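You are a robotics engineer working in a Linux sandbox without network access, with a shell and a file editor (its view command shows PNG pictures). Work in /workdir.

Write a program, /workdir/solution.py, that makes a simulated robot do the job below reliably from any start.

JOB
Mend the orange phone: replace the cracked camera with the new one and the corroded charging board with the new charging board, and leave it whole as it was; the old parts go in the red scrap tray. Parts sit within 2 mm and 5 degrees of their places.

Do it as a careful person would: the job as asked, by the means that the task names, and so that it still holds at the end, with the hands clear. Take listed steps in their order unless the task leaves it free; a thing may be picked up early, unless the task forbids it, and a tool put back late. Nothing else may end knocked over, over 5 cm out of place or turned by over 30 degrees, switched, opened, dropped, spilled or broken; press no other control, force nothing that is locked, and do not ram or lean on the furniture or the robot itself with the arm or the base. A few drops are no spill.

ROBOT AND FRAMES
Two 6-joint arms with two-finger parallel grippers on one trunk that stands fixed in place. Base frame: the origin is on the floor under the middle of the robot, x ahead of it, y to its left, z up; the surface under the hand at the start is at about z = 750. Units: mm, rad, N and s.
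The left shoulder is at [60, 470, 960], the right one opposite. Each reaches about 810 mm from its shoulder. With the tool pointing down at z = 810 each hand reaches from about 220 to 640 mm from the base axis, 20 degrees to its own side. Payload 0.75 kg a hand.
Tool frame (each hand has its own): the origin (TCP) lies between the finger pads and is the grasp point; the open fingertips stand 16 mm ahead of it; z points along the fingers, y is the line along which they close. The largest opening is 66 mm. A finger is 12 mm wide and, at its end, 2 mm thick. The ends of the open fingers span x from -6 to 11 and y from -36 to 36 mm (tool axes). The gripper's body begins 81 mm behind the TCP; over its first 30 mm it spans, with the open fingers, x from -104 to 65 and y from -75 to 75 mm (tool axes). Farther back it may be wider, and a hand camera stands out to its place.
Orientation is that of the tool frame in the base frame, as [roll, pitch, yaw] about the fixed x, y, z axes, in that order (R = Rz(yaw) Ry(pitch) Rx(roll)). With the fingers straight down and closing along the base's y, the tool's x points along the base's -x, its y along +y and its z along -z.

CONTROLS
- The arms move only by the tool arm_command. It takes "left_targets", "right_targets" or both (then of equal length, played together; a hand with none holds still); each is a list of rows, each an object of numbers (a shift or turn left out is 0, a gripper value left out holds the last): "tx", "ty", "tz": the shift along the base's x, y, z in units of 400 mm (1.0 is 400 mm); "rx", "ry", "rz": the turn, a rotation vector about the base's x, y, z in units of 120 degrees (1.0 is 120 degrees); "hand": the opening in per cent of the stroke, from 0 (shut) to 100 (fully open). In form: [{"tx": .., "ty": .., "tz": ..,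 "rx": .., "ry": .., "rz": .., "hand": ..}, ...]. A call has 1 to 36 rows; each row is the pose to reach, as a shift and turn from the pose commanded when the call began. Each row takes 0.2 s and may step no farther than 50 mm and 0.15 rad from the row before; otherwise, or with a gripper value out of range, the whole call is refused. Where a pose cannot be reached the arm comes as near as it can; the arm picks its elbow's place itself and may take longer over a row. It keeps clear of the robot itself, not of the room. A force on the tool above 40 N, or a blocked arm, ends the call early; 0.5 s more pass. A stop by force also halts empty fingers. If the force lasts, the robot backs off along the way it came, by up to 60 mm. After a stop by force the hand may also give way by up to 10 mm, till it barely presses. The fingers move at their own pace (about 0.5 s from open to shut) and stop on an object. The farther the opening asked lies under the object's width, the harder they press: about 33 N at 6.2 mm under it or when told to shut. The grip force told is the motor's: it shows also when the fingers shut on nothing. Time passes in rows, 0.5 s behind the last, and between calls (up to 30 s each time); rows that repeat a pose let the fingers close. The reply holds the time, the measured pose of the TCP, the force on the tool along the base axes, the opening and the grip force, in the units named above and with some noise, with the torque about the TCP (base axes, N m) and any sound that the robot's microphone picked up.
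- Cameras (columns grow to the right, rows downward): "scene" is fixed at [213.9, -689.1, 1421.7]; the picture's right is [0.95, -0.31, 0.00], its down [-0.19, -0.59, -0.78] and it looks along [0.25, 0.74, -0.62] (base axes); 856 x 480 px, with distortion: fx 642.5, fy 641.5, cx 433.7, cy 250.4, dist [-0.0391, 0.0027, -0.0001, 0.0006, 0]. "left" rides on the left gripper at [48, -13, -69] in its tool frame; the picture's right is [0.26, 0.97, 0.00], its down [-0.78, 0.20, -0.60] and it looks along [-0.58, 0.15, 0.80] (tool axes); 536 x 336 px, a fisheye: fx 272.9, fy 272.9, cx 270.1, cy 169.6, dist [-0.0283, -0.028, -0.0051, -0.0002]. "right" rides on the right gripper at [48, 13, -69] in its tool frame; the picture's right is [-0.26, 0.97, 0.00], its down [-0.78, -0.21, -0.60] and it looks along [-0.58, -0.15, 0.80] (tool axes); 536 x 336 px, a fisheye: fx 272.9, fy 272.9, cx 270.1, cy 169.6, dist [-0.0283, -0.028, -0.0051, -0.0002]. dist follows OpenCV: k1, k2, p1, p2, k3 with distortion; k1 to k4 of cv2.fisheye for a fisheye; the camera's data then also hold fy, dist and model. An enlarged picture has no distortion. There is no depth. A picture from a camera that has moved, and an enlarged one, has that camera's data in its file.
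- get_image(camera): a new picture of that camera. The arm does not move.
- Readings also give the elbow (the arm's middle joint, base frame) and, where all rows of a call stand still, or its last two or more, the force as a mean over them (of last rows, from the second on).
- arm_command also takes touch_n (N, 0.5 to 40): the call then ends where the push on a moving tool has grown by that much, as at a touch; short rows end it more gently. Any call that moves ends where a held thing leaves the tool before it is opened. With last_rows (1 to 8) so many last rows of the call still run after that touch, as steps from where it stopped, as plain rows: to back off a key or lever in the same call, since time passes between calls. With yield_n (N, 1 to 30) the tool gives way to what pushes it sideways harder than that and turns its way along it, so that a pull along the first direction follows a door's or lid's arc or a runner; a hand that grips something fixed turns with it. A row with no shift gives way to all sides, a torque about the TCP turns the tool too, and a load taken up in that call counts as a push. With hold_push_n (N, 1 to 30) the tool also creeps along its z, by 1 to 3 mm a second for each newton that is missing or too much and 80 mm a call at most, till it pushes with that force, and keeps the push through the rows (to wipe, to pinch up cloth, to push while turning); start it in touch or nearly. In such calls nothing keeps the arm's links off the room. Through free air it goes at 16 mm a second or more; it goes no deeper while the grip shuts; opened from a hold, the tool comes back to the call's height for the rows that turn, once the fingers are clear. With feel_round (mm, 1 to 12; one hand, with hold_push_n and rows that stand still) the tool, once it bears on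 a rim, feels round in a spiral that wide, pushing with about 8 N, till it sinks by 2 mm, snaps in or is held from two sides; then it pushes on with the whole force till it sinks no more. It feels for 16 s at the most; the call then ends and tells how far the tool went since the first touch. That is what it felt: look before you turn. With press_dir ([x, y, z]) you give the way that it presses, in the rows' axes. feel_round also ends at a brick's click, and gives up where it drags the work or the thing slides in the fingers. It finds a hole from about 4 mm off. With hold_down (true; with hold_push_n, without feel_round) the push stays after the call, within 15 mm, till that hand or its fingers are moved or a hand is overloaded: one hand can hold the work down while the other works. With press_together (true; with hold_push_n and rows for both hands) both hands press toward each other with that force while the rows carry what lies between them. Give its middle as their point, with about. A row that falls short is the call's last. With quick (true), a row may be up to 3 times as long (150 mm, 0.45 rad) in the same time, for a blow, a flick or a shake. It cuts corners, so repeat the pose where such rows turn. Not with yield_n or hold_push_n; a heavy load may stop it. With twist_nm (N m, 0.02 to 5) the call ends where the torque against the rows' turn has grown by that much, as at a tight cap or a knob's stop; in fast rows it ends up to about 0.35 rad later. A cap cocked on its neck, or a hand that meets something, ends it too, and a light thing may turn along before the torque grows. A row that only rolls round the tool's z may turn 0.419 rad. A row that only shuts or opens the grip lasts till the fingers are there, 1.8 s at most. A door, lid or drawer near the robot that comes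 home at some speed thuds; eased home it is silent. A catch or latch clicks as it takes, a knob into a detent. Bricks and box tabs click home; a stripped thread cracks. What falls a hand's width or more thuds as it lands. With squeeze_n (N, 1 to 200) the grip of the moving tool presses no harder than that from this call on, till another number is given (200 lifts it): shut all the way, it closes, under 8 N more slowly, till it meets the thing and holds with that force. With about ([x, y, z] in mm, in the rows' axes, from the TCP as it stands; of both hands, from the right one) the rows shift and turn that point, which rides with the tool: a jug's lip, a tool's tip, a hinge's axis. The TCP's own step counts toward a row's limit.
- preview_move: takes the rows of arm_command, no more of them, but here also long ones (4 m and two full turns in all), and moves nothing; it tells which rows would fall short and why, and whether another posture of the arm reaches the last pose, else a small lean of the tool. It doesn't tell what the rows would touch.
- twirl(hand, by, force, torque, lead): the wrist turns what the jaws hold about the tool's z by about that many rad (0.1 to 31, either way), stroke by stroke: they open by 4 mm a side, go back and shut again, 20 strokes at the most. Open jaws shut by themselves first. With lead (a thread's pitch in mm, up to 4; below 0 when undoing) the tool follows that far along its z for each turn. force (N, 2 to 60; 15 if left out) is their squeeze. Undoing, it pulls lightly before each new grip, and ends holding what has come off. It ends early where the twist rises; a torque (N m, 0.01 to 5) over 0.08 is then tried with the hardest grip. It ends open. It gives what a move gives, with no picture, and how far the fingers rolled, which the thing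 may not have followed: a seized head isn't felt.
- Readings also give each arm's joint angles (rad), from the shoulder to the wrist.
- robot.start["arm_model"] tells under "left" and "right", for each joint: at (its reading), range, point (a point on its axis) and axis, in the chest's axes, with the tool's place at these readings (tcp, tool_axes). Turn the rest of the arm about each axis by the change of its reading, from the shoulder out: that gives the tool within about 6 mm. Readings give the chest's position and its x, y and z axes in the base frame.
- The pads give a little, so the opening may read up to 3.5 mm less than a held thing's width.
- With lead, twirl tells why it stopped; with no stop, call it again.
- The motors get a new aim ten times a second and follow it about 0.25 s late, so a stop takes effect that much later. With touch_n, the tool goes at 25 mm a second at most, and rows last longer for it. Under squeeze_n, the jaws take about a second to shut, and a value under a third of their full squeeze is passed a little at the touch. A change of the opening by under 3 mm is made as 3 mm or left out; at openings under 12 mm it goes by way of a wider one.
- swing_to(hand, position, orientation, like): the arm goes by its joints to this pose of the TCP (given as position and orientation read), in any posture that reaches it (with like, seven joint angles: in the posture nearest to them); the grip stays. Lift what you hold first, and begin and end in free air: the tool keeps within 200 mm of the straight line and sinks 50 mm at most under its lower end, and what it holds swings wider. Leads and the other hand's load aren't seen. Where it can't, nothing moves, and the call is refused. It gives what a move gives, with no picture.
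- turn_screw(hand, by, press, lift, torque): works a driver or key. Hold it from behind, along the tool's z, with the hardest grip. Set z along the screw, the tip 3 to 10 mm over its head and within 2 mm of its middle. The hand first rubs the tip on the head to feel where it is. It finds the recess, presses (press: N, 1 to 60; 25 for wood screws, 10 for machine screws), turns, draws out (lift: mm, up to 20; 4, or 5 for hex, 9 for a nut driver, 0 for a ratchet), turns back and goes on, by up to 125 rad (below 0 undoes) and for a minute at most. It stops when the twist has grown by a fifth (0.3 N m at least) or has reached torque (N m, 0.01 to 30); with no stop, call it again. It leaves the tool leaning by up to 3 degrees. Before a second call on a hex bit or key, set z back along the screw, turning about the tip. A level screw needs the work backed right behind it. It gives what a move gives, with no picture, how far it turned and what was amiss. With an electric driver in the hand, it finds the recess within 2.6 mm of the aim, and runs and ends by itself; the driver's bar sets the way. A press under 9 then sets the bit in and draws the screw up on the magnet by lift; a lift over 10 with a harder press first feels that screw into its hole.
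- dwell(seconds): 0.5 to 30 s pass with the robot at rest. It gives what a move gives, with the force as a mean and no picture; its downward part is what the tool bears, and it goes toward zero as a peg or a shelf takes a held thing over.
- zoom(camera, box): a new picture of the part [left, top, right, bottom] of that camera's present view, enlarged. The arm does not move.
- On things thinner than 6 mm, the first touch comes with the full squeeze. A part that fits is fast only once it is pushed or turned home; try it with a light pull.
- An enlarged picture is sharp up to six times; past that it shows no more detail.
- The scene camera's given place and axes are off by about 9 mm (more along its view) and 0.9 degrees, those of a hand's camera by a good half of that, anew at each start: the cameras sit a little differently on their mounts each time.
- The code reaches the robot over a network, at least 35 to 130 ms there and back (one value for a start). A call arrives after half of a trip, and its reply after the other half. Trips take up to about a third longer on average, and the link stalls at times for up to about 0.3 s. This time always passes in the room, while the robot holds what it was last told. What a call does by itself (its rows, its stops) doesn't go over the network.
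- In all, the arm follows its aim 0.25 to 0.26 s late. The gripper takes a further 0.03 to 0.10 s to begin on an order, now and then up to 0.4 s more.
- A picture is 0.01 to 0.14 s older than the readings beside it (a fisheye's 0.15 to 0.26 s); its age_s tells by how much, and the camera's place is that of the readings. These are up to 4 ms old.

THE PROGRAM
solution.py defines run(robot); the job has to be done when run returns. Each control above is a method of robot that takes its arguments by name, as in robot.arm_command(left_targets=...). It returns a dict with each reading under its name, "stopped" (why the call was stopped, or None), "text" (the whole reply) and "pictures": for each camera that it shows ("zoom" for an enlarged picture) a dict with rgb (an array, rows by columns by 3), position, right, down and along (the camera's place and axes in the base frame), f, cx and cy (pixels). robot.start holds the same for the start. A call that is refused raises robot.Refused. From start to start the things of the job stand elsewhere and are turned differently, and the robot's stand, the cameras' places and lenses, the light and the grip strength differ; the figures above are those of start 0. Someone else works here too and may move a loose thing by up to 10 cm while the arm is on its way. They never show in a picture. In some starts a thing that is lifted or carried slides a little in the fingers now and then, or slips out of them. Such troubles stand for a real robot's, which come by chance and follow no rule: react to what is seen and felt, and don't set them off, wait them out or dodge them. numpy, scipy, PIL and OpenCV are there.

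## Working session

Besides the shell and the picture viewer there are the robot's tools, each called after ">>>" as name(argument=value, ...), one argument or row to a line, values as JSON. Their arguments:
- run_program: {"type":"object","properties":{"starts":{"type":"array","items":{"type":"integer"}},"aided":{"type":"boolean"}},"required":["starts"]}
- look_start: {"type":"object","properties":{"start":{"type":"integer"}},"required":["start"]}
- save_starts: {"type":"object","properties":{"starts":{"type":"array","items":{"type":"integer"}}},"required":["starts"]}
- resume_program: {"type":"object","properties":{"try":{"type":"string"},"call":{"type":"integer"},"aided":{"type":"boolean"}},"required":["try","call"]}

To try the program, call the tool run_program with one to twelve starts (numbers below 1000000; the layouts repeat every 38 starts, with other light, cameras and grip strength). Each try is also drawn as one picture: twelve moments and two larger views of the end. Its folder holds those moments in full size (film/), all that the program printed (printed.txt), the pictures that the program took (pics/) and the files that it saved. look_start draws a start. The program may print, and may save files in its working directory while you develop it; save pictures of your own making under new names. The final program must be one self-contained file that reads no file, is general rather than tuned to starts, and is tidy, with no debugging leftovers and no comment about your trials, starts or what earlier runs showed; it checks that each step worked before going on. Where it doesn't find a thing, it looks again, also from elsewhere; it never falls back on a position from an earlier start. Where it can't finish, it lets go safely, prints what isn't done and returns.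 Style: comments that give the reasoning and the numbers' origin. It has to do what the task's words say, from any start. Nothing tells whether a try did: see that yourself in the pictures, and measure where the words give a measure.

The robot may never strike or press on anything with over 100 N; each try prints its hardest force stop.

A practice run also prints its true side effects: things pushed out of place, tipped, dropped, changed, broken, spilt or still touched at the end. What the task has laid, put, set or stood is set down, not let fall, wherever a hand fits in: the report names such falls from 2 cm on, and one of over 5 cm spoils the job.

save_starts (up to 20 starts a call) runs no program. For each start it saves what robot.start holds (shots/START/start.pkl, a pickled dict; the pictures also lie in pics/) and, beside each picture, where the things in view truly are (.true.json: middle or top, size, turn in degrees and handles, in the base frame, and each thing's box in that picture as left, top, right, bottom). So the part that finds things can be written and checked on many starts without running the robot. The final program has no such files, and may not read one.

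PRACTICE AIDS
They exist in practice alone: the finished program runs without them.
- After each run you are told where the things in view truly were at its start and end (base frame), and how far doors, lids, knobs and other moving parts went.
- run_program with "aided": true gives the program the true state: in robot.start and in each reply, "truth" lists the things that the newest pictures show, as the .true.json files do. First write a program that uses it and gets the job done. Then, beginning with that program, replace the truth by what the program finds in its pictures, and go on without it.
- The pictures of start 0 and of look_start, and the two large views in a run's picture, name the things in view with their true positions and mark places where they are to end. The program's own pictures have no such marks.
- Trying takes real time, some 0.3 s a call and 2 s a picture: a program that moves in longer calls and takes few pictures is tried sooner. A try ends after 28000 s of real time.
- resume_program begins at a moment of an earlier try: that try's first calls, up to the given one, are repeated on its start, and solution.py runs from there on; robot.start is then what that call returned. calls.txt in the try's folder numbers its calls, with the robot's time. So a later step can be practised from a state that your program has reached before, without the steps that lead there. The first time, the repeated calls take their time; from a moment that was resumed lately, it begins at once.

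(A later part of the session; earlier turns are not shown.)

```bash
cd /workdir; cat > dev/sum4.py <<'E'
import sys,re
prev=None
for l in open(sys.argv[1]):
    if re.search('located|settle|TEXT|mount',l): continue
    l=re.sub(r' +',' ',l.rstrip()); l=re.sub(r'(\.\d)\d+',r'\1',l)
    if 'press' in l: prev=l; continue
    if prev: print(prev[:120]); prev=None
    print(l[:120])
E
python3 dev/sum4.py runs/011_start4/out.txt
```

```text
[13] ===== back
[18] found [-0.0 -0.0 0.0 0.5 -0.0 0.0] 0.6
[24] down tip [ 0.2 -1.2 39.6] rv [-0.0 -0.0 -0.0] F [-4.1 -3.7 9.8] open 65.7 0.0
[29] down tip [-0.0 -0.6 34.9 ] rv [-0.0 0.0 -0.0] F [-6.2 -4.7 2. ] open 66.0 0.1
[30] grip tip [ 0. -0.2 34.7] rv [ 0.0 0.0 -0.0] F [-3.7 -1.7 4.5] open 62.9 28.5
[32] part [ 0.2 -0.1 -0.5 0.7 -0.2 0.0] 0.6
[34] pull 3 ['pop'] [ 0.8 0.4 35.8]
[37] part [ 1.3 -1. 6.8 0.3 -0.0 -0.1] 0.7
[40] TRY (0, 0, 0) [ 0.7 -0.0 0.4 0.0 -0.0 -0.0] [2.4 1. 4.4] []
[46] press 22 [ 0.1 -0.3 -1.3 0.5 0.0 -0.5] [-3.7 -5.2 21.3] ['snap']
[49] part [ 0.2 -0.1 -0.4 -0.8 -0.6 -0.6] 0.6
[54] pull 9 ['pop, pop, pop'] [ 3.3 0.9 39.8]
[57] part [ 1.1 -0.8 5.3 1.3 0.0 0.3] 0.7
[64] TRY (1, 0, 0) [ 0.6 0.4 0.8 0.1 -0.0 -0.1] [-4.8 -4. 7.5] []
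[70] press 22 [ 0.5 -0.0 -1. 0.7 0.0 -0.6] [-2.1 -4. 24.1] ['snap, snap']
[73] part [ 0.3 -0.0 -0.1 -0.6 -0.4 -0.6] 0.6
[74] pull 2 ['pop'] [ 0.9 0.1 33.9]
[77] part [-0.5 1.1 6.2 0.4 0.4 0.1] 0.7
[87] TRY (0, 1, 0) [ 0.6 0.2 0.7 -0.2 0.1 0.1] [-4.5 -4.2 5.3] []
[93] press 22 [ 0.8 -0.1 -1.3 0.2 0. -0.0] [-0.7 -2.9 23. ] ['snap']
[96] part [ 0.2 -0.0 -0.5 0.5 -0.2 -0.0] 0.6
[100] pull 6 ['pop'] [ 0.9 -0.0 34.4]
[103] part [-2.1 -0.9 5.0 0.1 0.3 0.3] 0.7
[106] TRY (-2, 0, 0) [-0.1 -0.2 0.7 0.2 -0.2 0.0] [-4.2 -3.3 4.5] []
[112] press 22 [ 0.1 0.1 0.0 0.7 -0.2 -0.2] [ 0.4 -0.9 24.3] []
[115] part [ 0.2 0.1 1.6 0.1 -0.0 -0.2] 0.6
[119] pull 6 [] [ 2.0 0.9 37.0]
[122] part [-0.3 -1.5 5.0 0.4 -0.0 -0.1] 0.7
[131] TRY (0, -2, 0) [-0. -0.4 1.2 0.0 0.0 -0.0] [-5. -4. 4.5] []
[137] press 22 [ 0.4 -0.1 0.5 0.6 0.0 -0.4] [ 0.4 -2. 25.2] []
[140] part [ 0.2 0.0 0.7 -0.0 -0.2 -0.6 ] 0.6
[144] pull 6 [] [ 5.6 2.7 39.4]
[147] part [-3.3 -1.4 6.0 0.4 0.4 2.9] 0.7
[149] TRY (0, 0, 3) [ 0.1 0.3 4.4 -0.0 0.1 3.0] [-9. -7.1 10.1] []
[155] press 22 [0.3 0.2 4.2 0.2 0.1 2.9] [-0.5 -2.1 25.7] []
[158] part [0.2 0.4 4.9 0.3 0.0 3.0] 0.7
[160] pull 3 [] [ 2.4 1.5 41.0]
[165] ===== battery
[170] found [ 0.1 0.0 -0.2 -0.0 -0.5 -0.0] 0.9
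[176] down tip [-4.3 0.8 34.1 ] rv [0.0 0.0 0.0] F [0.1 0.4 3. ] open 61.0 0.0
[177] grip tip [-4.3 0. 34.2] rv [-0.0 0.0 0.0] F [3.5 2.2 5.9] open 52.9 27.9
[179] part [ 0.6 0. -0.3 -0.0 -0.2 -0.1] 0.9
[180] pull 2 ['pop'] [-3.3 0.1 34.8]
[183] part [-0.8 -0.6 6.2 -0.1 0.4 0.0] 0.9
[189] TRY (0, 0, 0) [ 0.2 -0.1 0.7 -0.1 0.1 0.0] [-1.3 -1. 4.2] []
[193] press 10 [ 0.6 -0.2 -0.6 0.0 0.1 -0.2 ] [ 2. 1.2 14.7] ['snap']
[196] part [ 0.6 0. -0.3 -0.0 -0.2 -0.1] 0.9
[198] pull 3 ['pop'] [-3.0 0.4 35.0]
[201] part [ 2.1 0.8 7.9 -0.1 -0.2 0.0] 0.8
[205] TRY (1, 0, 0) [0.7 0.2 0.6 0.0 0.1 0.0] [1.1 0.6 4.4] []
[209] press 10 [ 0.8 -0.3 -0.7 0.0 0.1 0.0] [ 0. -1.1 12.9] ['snap']
[212] part [ 0.6 -0. -0.4 0.0 -0.2 -0.1] 0.9
[213] pull 2 ['pop'] [-4.5 -0.6 33.8]
[216] part [-0.5 2.2 8.2 0.0 0.4 0.1] 0.8
[218] TRY (0, 1, 0) [ 0.2 0.2 0.7 -0.0 0.0 -0.0] [-2.3 -2.3 5.5] []
[222] press 10 [ 0.3 -0.1 -0.3 0.0 0. -0.0] [ 3.2 1.7 13.5] ['snap']
[225] part [ 0.6 -0. -0.4 -0.0 -0.2 -0.0] 0.9
[227] pull 3 ['pop'] [-3.0 0.6 35.1]
[230] part [-2.4 0.9 6.8 -0.1 0.3 0.0] 0.9
[234] TRY (-2, 0, 0) [-0.4 -0.1 1.0 0.1 -0.1 -0.3] [-1.2 -1.3 4.2] []
[237] press 7 [-0.1 -0.0 0.0 0.2 -0.2 -0.3] [3.1 0.9 6.9] ['snap']
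[240] part [ 0.5 0.0 -0.1 0.0 0.2 -0.3] 0.9
[242] pull 3 ['pop'] [-3.0 0.6 34.7]
[245] part [-0.8 -2.1 7.4 0.1 0.1 0.1] 0.9
[251] TRY (0, -2, 0) [ 0.7 0.0 0.8 0.3 -0.1 0.1] [-4.8 -3.7 3.3] []
[255] press 10 [ 0.8 -0.0 -0.0 0.4 -0.2 0.0] [-2.4 -1.7 10.9] ['snap']
[258] part [ 0.4 0.3 -0.1 0.0 -0.2 -0. ] 0.9
[259] pull 2 ['pop'] [-3.5 0.2 34.5]
[262] part [-2.1 -0.2 6.5 -0.0 0.1 3.1] 0.9
[268] TRY (0, 0, 3) [-0.0 -0.4 0.4 0.0 -0.1 2.9] [-3.2 -1.7 4.2] []
[274] press 22 [ 0.1 0.2 -0.6 0.4 -0.2 2.8] [ 1.5 -0.8 24.7] []
[277] part [ 0.5 0.5 0.6 0.0 -0.0 2.7] 0.9
[282] pull 9 [] [ 1.1 4.6 44.0]
[287] ===== speaker
[292] found [-0.0 -0.0 0.1 -0.4 -0.4 0.4] 0.9
[298] down tip [-50.6 -0.0 34.9] rv [ 0.0 -0.2 0.5 ] F [1.5 0.4 2.5] open 64.9 0.0
[299] grip tip [-50.7 -0.1 34.8] rv [ 0.0 -0.2 0.3] F [-0.1 -1.6 4.2] open 57.2 28.7
[301] part [-0.2 -0.1 0.0 0.5 -0.4 1.1] 0.9
[303] pull 3 ['pop'] [-50.8 0.1 34.9]
[306] part [ 0.7 -0.0 8.9 0.3 -0.2 0.2] 0.9
[308] TRY (0, 0, 0) [ 0.1 0.0 1.2 0.2 -0.0 0.0] [1. 0.9 8.9] []
[314] press 22 [ 0.0 -0.2 0.4 0.4 -0.1 -0.1] [ 1.3 0.5 24.7] []
[317] part [ 0.1 0.0 1.0 0.5 -0.6 -0.0] 0.9
[322] pull 9 [] [-46.0 3.9 44.0]
[325] part [ 1.1 -0.0 7.2 0.0 0.0 0.2 ] 0.9
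[328] TRY (1, 0, 0) [ 0.3 0.0 1.3 0.0 -0.0 -0.0] [-8. -5.8 6.5] []
[334] press 22 [ 0.4 -0.0 0.7 0.2 -0.2 -0.0] [ 0.1 -0.6 24.1] []
[337] part [ 0.2 0.0 0.9 0.5 -0.7 -0.0] 0.9
[342] pull 9 [] [-46.1 3.5 44.1 ]
[345] part [ 0.7 1.1 7.1 -0.0 -0.1 -0.2] 0.9
[347] TRY (0, 1, 0) [ 0.3 0.2 1.4 -0.0 0.0 -0.1] [-9.7 -8. 6.9] []
[353] press 22 [ 0.0 0.2 0.5 0.0 -0.0 -0.2] [-0.2 0.9 25.4] []
[356] part [ 0.2 0.1 1. 0.4 -0.7 -0.0] 0.9
[361] pull 9 [] [-44.9 4.4 43.8]
[364] part [-2.5 -0.4 6.2 0.0 -0.1 -0.0] 0.9
[367] TRY (-2, 0, 0) [-1.1 -0.1 0.9 0.0 -0.3 -0.0] [ 0.3 -0.1 3.6] []
[370] press 7 [-0.6 -0.0 -0.0 0.2 -0.5 -0.0] [-2.9 -1.9 7.1] ['snap']
[373] part [-0.2 -0.1 0.0 0.3 -0.5 -0.1] 0.9
[377] pull 6 ['pop'] [-50.2 0.0 36.4]
[380] part [-0.2 -1.0 6.6 0.3 -0.1 0.1] 0.9
[383] TRY (0, -2, 0) [-0.6 -0.5 1.3 0.2 -0.1 -0.0] [-5.3 -2.9 5.9] []
[386] press 7 [-0.3 -0.3 0.0 0.5 -0.4 -0.1] [ 3.5 3.1 10.2] ['snap']
[389] part [-0.2 -0.1 0.0 0.4 -0.4 -0.2] 0.9
[391] pull 3 ['pop'] [-50.8 0.2 33.9]
[394] part [-0.5 -0.2 8.4 -0.1 -0.3 2.9] 0.9
[399] TRY (0, 0, 3) [-0.0 -0.6 1.2 0. -0.1 3.2] [2.5 1.5 8.1] []
[404] press 15 [-0.3 -0.3 -0.4 0.1 -0.1 3.1] [-4.1 -3.3 18.3] ['snap']
[407] part [-0.1 -0.1 -0.0 0.0 -1.1 3.3] 0.9
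[409] pull 3 ['pop'] [-50.5 -0.0 34.7 ]
[414] ===== cover
[419] found [-0.1 0.0 0.0 -1.3 -0.0 0.1] 0.9
[421] down tip [45.7 0.4 34.7] rv [0.1 0.2 0.1] F [0.3 0. 2.2] open 66.0 0.0
[422] grip tip [45.7 -0.1 34.5] rv [0.0 0.2 0.1] F [-4.6 -3.9 4.8] open 56.9 27.7
[424] part [-0.1 0.2 0.2 -0.7 -0.2 0.3] 0.8
[426] pull 3 ['pop'] [46.3 0.2 36.1]
[429] part [-0.5 -0.0 4.3 -0.6 -0.0 -0.1] 0.7
[434] TRY (0, 0, 0) [-0.1 -0.1 1.7 0.1 -0.0 -0.1] [0.5 0.3 6.8] []
[438] press 10 [ 0.0 -0.2 -0.6 0.0 -0.1 -0.2] [ 1.2 0.6 12.4] ['snap']
[441] part [ 0.0 0.0 0.3 -0.3 0.2 -0.1] 0.8
[444] pull 4 ['pop'] [46.7 0.5 36.7]
[447] part [ 0.8 0.6 4.7 -0.4 -0.5 -0.1] 0.8
[451] TRY (1, 0, 0) [0.8 0.4 1.2 0.1 0.0 0.0] [-4. -1.7 6. ] []
[457] press 22 [ 0.1 0.0 -0.5 -0.2 -0.3 0.3] [-1.4 -0.5 23.2] ['snap']
[460] part [ 0.0 0.0 0.1 -0.9 -0.2 0.2] 0.8
[461] pull 2 ['pop'] [47.0 0.6 35.8]
[464] part [-0.9 1.4 5.8 -0.7 -0.4 0.0] 0.8
[468] TRY (0, 1, 0) [ 0.7 0.2 1.2 -0.0 -0.1 -0.0] [-10.1 -4.9 4.5] []
[472] press 10 [ 0.0 -0.2 -0.0 -0.4 -0.3 0.2] [ 1.8 1.7 11.5] ['snap']
[475] part [ 0.0 0.0 0.2 -0.0 -0.1 0.3] 0.8
[476] pull 2 ['pop'] [46.6 0.5 35.4]
[479] part [-2.9 0.2 6.3 -0.4 -0.5 0.1] 0.8
[489] TRY (-2, 0, 0) [ 0.1 0.3 1.9 0.3 -0.6 0.1] [-2.3 -1.9 2.9] []
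[493] press 10 [ 0.2 -0.4 0.1 0.0 -0.9 0.3] [ 1.5 1.3 10.7] ['snap']
[496] part [-0.0 -0.1 0.5 0.3 -0.3 0.4] 0.8
[497] pull 2 ['pop'] [46.1 0.5 35.6]
[500] part [ 0.1 -2.3 9.1 -0.1 -0.3 0.0] 0.8
[510] TRY (0, -2, 0) [-0.0 -0.5 1.2 0.0 -0.1 0.0] [-10.1 -5.4 3.2] []
[513] press 7 [-0.1 -0.3 0.1 -0.0 -0.4 0.4] [5.2 3.2 8.5] ['snap']
[516] part [ 0.0 -0.0 0.4 0.1 -0.2 0.3] 0.8
[518] pull 3 ['pop'] [46.7 0.3 36.3 ]
[521] part [ 0.2 0.0 7.5 -0.3 -0.5 2.8] 0.8
[527] TRY (0, 0, 3) [ 0.3 -0.1 1.6 0.2 -0.1 2.9] [-3.5 -1.2 6.2] []
[533] press 22 [ 0.5 -0.4 0.6 -0.4 -0.4 3.5 ] [-6.5 -2.5 22.1] []
[536] part [ 0.5 -0.2 1.3 -0.4 0.2 3.3] 0.8
[540] pull 6 [] [50.3 3.2 41.7]
[545] ===== camera
[550] found [ 1.2 -0.3 -2.7 0.6 -0.1 0.0] 0.9
[552] down tip [51.7 16.7 33.8] rv [ 0. 0.1 -0.0] F [-5.1 -3.5 5.6] open 18.7 0.0
[562] down tip [52.3 17.4 33.4] rv [ 0.2 -0.0 -0.0] F [4.7 3.1 7.7] open 18.9 0.4
[566] down tip [50.3 16.6 33.7 ] rv [ 0.1 0.2 -0.0] F [-10. -6.3 7.3] open 18.9 1.0
[569] down tip [52.5 17.2 33.6] rv [ 0.2 -0.3 -0.0] F [0.4 1.3 6.1] open 18.9 0.0
[570] grip tip [52.5 16.6 33.7] rv [ 0.1 -0.1 -0.0] F [-7.9 -5.2 5.5] open 10.9 27.6
[572] part [ 0.6 -0.0 -1.1 0.3 1.3 -0.1] 0.9
[573] pull 2 ['pop'] [52.9 17.1 33.7 ]
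[576] part [-1.7 -0.6 7.6 -0.5 1.5 0.5] 0.7
[580] TRY (0, 0, 0) [ 1.1 2.1 2.3 0.4 -0.3 -0.4] [-2.2 0.1 2.6] []
[586] press 22 [-0.1 -0.1 0.2 0.6 0.3 -0.9] [ 4.3 1.9 22.5] []
[589] part [-0.4 0.1 1.5 1.1 3.5 -2.0] 0.9
[592] pull 4 [] [56.1 19.4 38.9]
[595] part [-0.2 0.1 7.3 -0.1 0.8 -0.4] 0.8
[597] TRY (1, 0, 0) [ 0.4 0.2 2.5 -0.0 -0.1 0.1] [-0.4 -1.3 8. ] []
[601] press 10 [-0.9 -0.1 2.2 0.2 0.2 -0.3] [-2.3 -2.8 10.2] ['snap']
[604] part [-0.7 0.0 1.9 0.0 -0.6 -0.1] 0.9
[605] pull 2 ['pop'] [53.5 17.6 34.8 ]
[608] part [-1.3 0.7 6.1 -0.0 0.0 -0.1 ] 0.8
[618] TRY (0, 1, 0) [-0.4 0.7 2.0 0.0 -0.0 -0.0] [-2.3 -1.6 8.8] []
[624] press 22 [-0.8 0.0 1.8 0.9 0.3 -0.7] [-1.3 -2. 20.8] []
[627] part [-0.4 0.6 2.4 1.0 2.4 -1.1] 0.9
[630] pull 4 [] [56.1 19.4 37.7]
[633] part [-1.9 0.8 7.6 0.5 -0. -0.3 ] 0.8
[638] TRY (-2, 0, 0) [-1.0 -0.1 2.8 0.0 -0.3 0.2] [-7.6 -6.6 3.4] []
[644] press 22 [-1.3 -0.3 2.3 0.9 0.3 -0.7 ] [ 5.5 2. 20.5] []
[647] part [-1.1 0.5 2.6 0.8 0.2 -0.6] 0.8
[650] pull 4 [] [57.4 19.4 38.7]
[653] part [-1.3 -2.4 5.9 0.3 -0.2 0.0] 0.8
[663] TRY (0, -2, 0) [-0.0 0.2 2.8 -0.0 -0.2 0.3] [-8.4 -3.2 5.8] []
[669] press 22 [-0.7 -0.5 2.5 0.6 0.2 -0.4] [ 0.5 -0.9 21.3] []
[672] part [-0.8 -0.3 2.6 0.2 0.3 -0.0] 0.8
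[675] pull 4 [] [58.1 19.3 39.5 ]
[678] part [-1.1 -0.3 7.2 0.1 0.6 2.8] 0.8
[682] TRY (0, 0, 3) [ 0.2 0.5 2.4 0.0 -0.0 2.7] [-2.7 -0.7 6.7] []
[688] press 22 [ 0.0 -0.0 2.2 0.5 0.4 2. ] [ 7.2 3.3 24.1] []
[691] part [0.3 0.4 2.9 0.4 0.1 1.9 ] 0.9
[694] pull 4 [] [59. 19.1 38.4]
[699] ===== board
[704] found [ 0.0 -0.2 -0.4 1.6 0.8 0.6] 0.7
[709] down tip [-48.6 0.0 33.6] rv [-0.0 0.1 0.7] F [-2.8 -1.9 3.8] open 26.9 0.1
[710] grip tip [-48.6 -0.1 33.6] rv [-0.0 0.2 0.7] F [-2.7 -0.7 5.6] open 18.9 28.3
[712] part [-0.7 -0.1 0.7 3.2 2.7 0.4] 0.7
[713] pull 2 ['pop'] [-47.9 0.0 34.4]
[716] part [ 0.3 -1.4 5.9 -0.6 -0.3 1.1] 0.4
[725] TRY (0, 0, 0) [ 0.8 1.0 2.5 0.1 -0.0 0.1] [-3.6 -4. 7.5] []
[731] press 22 [ 0.0 0.4 1.2 0.8 0.3 -0.9 ] [ 3.2 0.2 25.2] []
[734] part [ 0.2 0.2 1.0 1.2 1.3 -0.9] 0.3
[738] pull 6 [] [-45.0 2.1 38.9]
[741] part [ 1.1 -0.3 7.2 0.6 -1.2 -0.0] 0.4
[743] TRY (1, 0, 0) [ 0.9 0.0 2.6 -0.1 -0.0 0.1] [-0.8 -0.7 10. ] []
[749] press 22 [-0.0 0.1 1.4 0.5 0.5 -0.7] [-4. -6. 22.9] []
[752] part [ 0.1 0.1 1.2 -2.6 0.1 -1.9] 0.5
[755] pull 4 [] [-45.1 -0.0 38.1]
[758] part [ 0.6 2.1 8.5 0.8 -2.0 0.8] 0.4
[760] TRY (0, 1, 0) [ 0.6 0.9 1.1 0.1 -0.0 -0.1 ] [-0.5 -0.8 6. ] []
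[766] press 22 [ 0.7 0.7 0.9 0.2 -0.1 -0.1 ] [ 2.1 0.9 24.9] []
[769] part [ 0.3 0.2 1.7 -1.1 -5.4 -0.8] 0.3
[773] pull 6 [] [-45.4 1.5 39.5]
[776] part [-2.1 -0.7 7.4 3.2 5.6 1.4] 0.4
[780] TRY (-2, 0, 0) [-1.1 -0.3 1.5 0.0 -0.1 0.1] [-4.1 -4.9 5.8] ['snap']
[786] press 22 [-0.8 -0.4 1.0 0.5 -0.1 -0.2] [-0.7 -1.9 25.3] []
[789] part [-0.1 -0.2 -0.0 1.0 0.8 -0.5] 0.7
[791] pull 3 ['pop'] [-48.6 0.0 34.3]
[794] part [-1.5 -2.4 7.1 0.7 1.9 0.7] 0.4
[804] TRY (0, -2, 0) [-0.8 -0.9 2.7 -0.0 -0.0 0.0] [0.1 0.5 9.5] []
[810] press 22 [-1.4 -0.9 1.5 0.6 0.3 -1.0] [ 0.3 -3.4 25.5] []
[813] part [-0.9 -0.0 1.5 -1.9 0.4 -2.5] 0.5
[816] pull 4 [] [-46.6 0.4 37.7]
[819] part [-1.8 -0.2 7.4 -0.5 0.0 3.4] 0.4
[824] TRY (0, 0, 3) [-0.7 0.6 2.3 -0.2 0.0 3.3] [-4.1 -2. 9.2] []
[830] press 22 [-0.5 0.3 1.6 0.0 0.2 2.9] [ 1.9 -1.3 23.8] []
[833] part [-1.5 -0.1 2.6 3.7 4.8 2.4] 0.3
[837] pull 6 [] [-46.1 1.1 38.7]
[838] real time 1319
```

```bash
cd /workdir && ls -la . src dev runs | head -120 && wc -l src/*.py dev/*.py
```

```text
.:
total 80
drwxr-xr-x  8 agent agent  4096 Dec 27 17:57 .
drwxr-xr-x 22 root  root   4096 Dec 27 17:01 ..
drwxr-xr-x  2 agent agent  4096 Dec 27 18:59 dev
drwxr-xr-x  2 agent agent  4096 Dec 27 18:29 pics
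drwxr-xr-x 22 agent agent  4096 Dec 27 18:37 runs
drwxr-xr-x 22 agent agent  4096 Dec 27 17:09 shots
-rw-r--r--  1 agent agent 47966 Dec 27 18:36 solution.py
drwxr-xr-x  2 agent agent  4096 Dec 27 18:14 src
drwxr-xr-x  3 agent agent  4096 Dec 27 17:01 start0

dev:
total 140
drwxr-xr-x 2 agent agent  4096 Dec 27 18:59 .
drwxr-xr-x 8 agent agent  4096 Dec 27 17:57 ..
-rw-r--r-- 1 agent agent  1440 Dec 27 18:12 an1.py
-rw-r--r-- 1 agent agent  5705 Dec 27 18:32 ba.py
-rw-r--r-- 1 agent agent  2179 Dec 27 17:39 base.py
-rw-r--r-- 1 agent agent   765 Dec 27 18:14 build.py
-rw-r--r-- 1 agent agent  3298 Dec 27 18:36 common.py
-rw-r--r-- 1 agent agent  3398 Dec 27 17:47 fingerba.py
-rw-r--r-- 1 agent agent  3601 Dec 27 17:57 harness.py
-rw-r--r-- 1 agent agent  1255 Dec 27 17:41 kin.py
-rw-r--r-- 1 agent agent 38281 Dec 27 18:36 lib.py
-rw-r--r-- 1 agent agent   629 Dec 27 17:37 mont.py
-rw-r--r-- 1 agent agent  2374 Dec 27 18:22 off.py
-rw-r--r-- 1 agent agent  1028 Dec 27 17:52 plot.py
-rw-r--r-- 1 agent agent  5184 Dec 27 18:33 spec.pkl
-rw-r--r-- 1 agent agent  1646 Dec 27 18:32 spec.py
-rw-r--r-- 1 agent agent   276 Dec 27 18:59 sum4.py
-rw-r--r-- 1 agent agent   595 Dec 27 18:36 t.py
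-rw-r--r-- 1 agent agent  5131 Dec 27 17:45 vis.py
-rw-r--r-- 1 agent agent  1271 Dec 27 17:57 x1.py
-rw-r--r-- 1 agent agent   853 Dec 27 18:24 x2.py
-rw-r--r-- 1 agent agent   643 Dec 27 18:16 x3.py
-rw-r--r-- 1 agent agent  2786 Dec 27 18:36 x4.py

runs:
total 88
drwxr-xr-x 22 agent agent 4096 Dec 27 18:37 .
drwxr-xr-x  8 agent agent 4096 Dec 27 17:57 ..
drwxr-xr-x  4 agent agent 4096 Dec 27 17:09 002_start0
drwxr-xr-x  4 agent agent 4096 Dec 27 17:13 003_start0
drwxr-xr-x  4 agent agent 4096 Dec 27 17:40 004_start0
drwxr-xr-x  4 agent agent 4096 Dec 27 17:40 004_start1
drwxr-xr-x  4 agent agent 4096 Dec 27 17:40 004_start3
drwxr-xr-x  4 agent agent 4096 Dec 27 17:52 005_start0
drwxr-xr-x  4 agent agent 4096 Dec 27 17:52 005_start2
drwxr-xr-x  4 agent agent 4096 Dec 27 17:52 005_start7
drwxr-xr-x  4 agent agent 4096 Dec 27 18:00 006_start0
drwxr-xr-x  4 agent agent 4096 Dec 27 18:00 006_start1
drwxr-xr-x  4 agent agent 4096 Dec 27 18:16 007_start0
drwxr-xr-x  4 agent agent 4096 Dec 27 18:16 007_start1
drwxr-xr-x  4 agent agent 4096 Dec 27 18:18 008_start0
drwxr-xr-x  4 agent agent 4096 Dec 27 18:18 008_start1
drwxr-xr-x  4 agent agent 4096 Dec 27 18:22 009_start0
drwxr-xr-x  4 agent agent 4096 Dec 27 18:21 009_start1
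drwxr-xr-x  4 agent agent 4096 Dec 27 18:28 010_start11
drwxr-xr-x  4 agent agent 4096 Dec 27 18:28 010_start4
drwxr-xr-x  4 agent agent 4096 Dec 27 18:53 011_start12
drwxr-xr-x  4 agent agent 4096 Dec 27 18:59 011_start4

src:
total 60
drwxr-xr-x 2 agent agent  4096 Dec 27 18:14 .
drwxr-xr-x 8 agent agent  4096 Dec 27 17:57 ..
-rw-r--r-- 1 agent agent  1998 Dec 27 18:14 a_head.py
-rw-r--r-- 1 agent agent 12605 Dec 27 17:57 c_vision.py
-rw-r--r-- 1 agent agent  5389 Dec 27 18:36 c_wshapes.py
-rw-r--r-- 1 agent agent  4683 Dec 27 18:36 c_xmodel.py
-rw-r--r-- 1 agent agent 11214 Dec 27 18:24 d_arm.py
-rw-r--r-- 1 agent agent  2392 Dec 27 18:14 e_hand.py
    81 src/a_head.py
   250 src/c_vision.py
    99 src/c_wshapes.py
    78 src/c_xmodel.py
   222 src/d_arm.py
    49 src/e_hand.py
    29 dev/an1.py
    96 dev/ba.py
    44 dev/base.py
    11 dev/build.py
    62 dev/common.py
    55 dev/fingerba.py
    69 dev/harness.py
    25 dev/kin.py
   779 dev/lib.py
    11 dev/mont.py
    38 dev/off.py
    14 dev/plot.py
    14 dev/spec.py
     8 dev/sum4.py
     8 dev/t.py
    85 dev/vis.py
    24 dev/x1.py
    16 dev/x2.py
    12 dev/x3.py
    44 dev/x4.py
  2223 total
```

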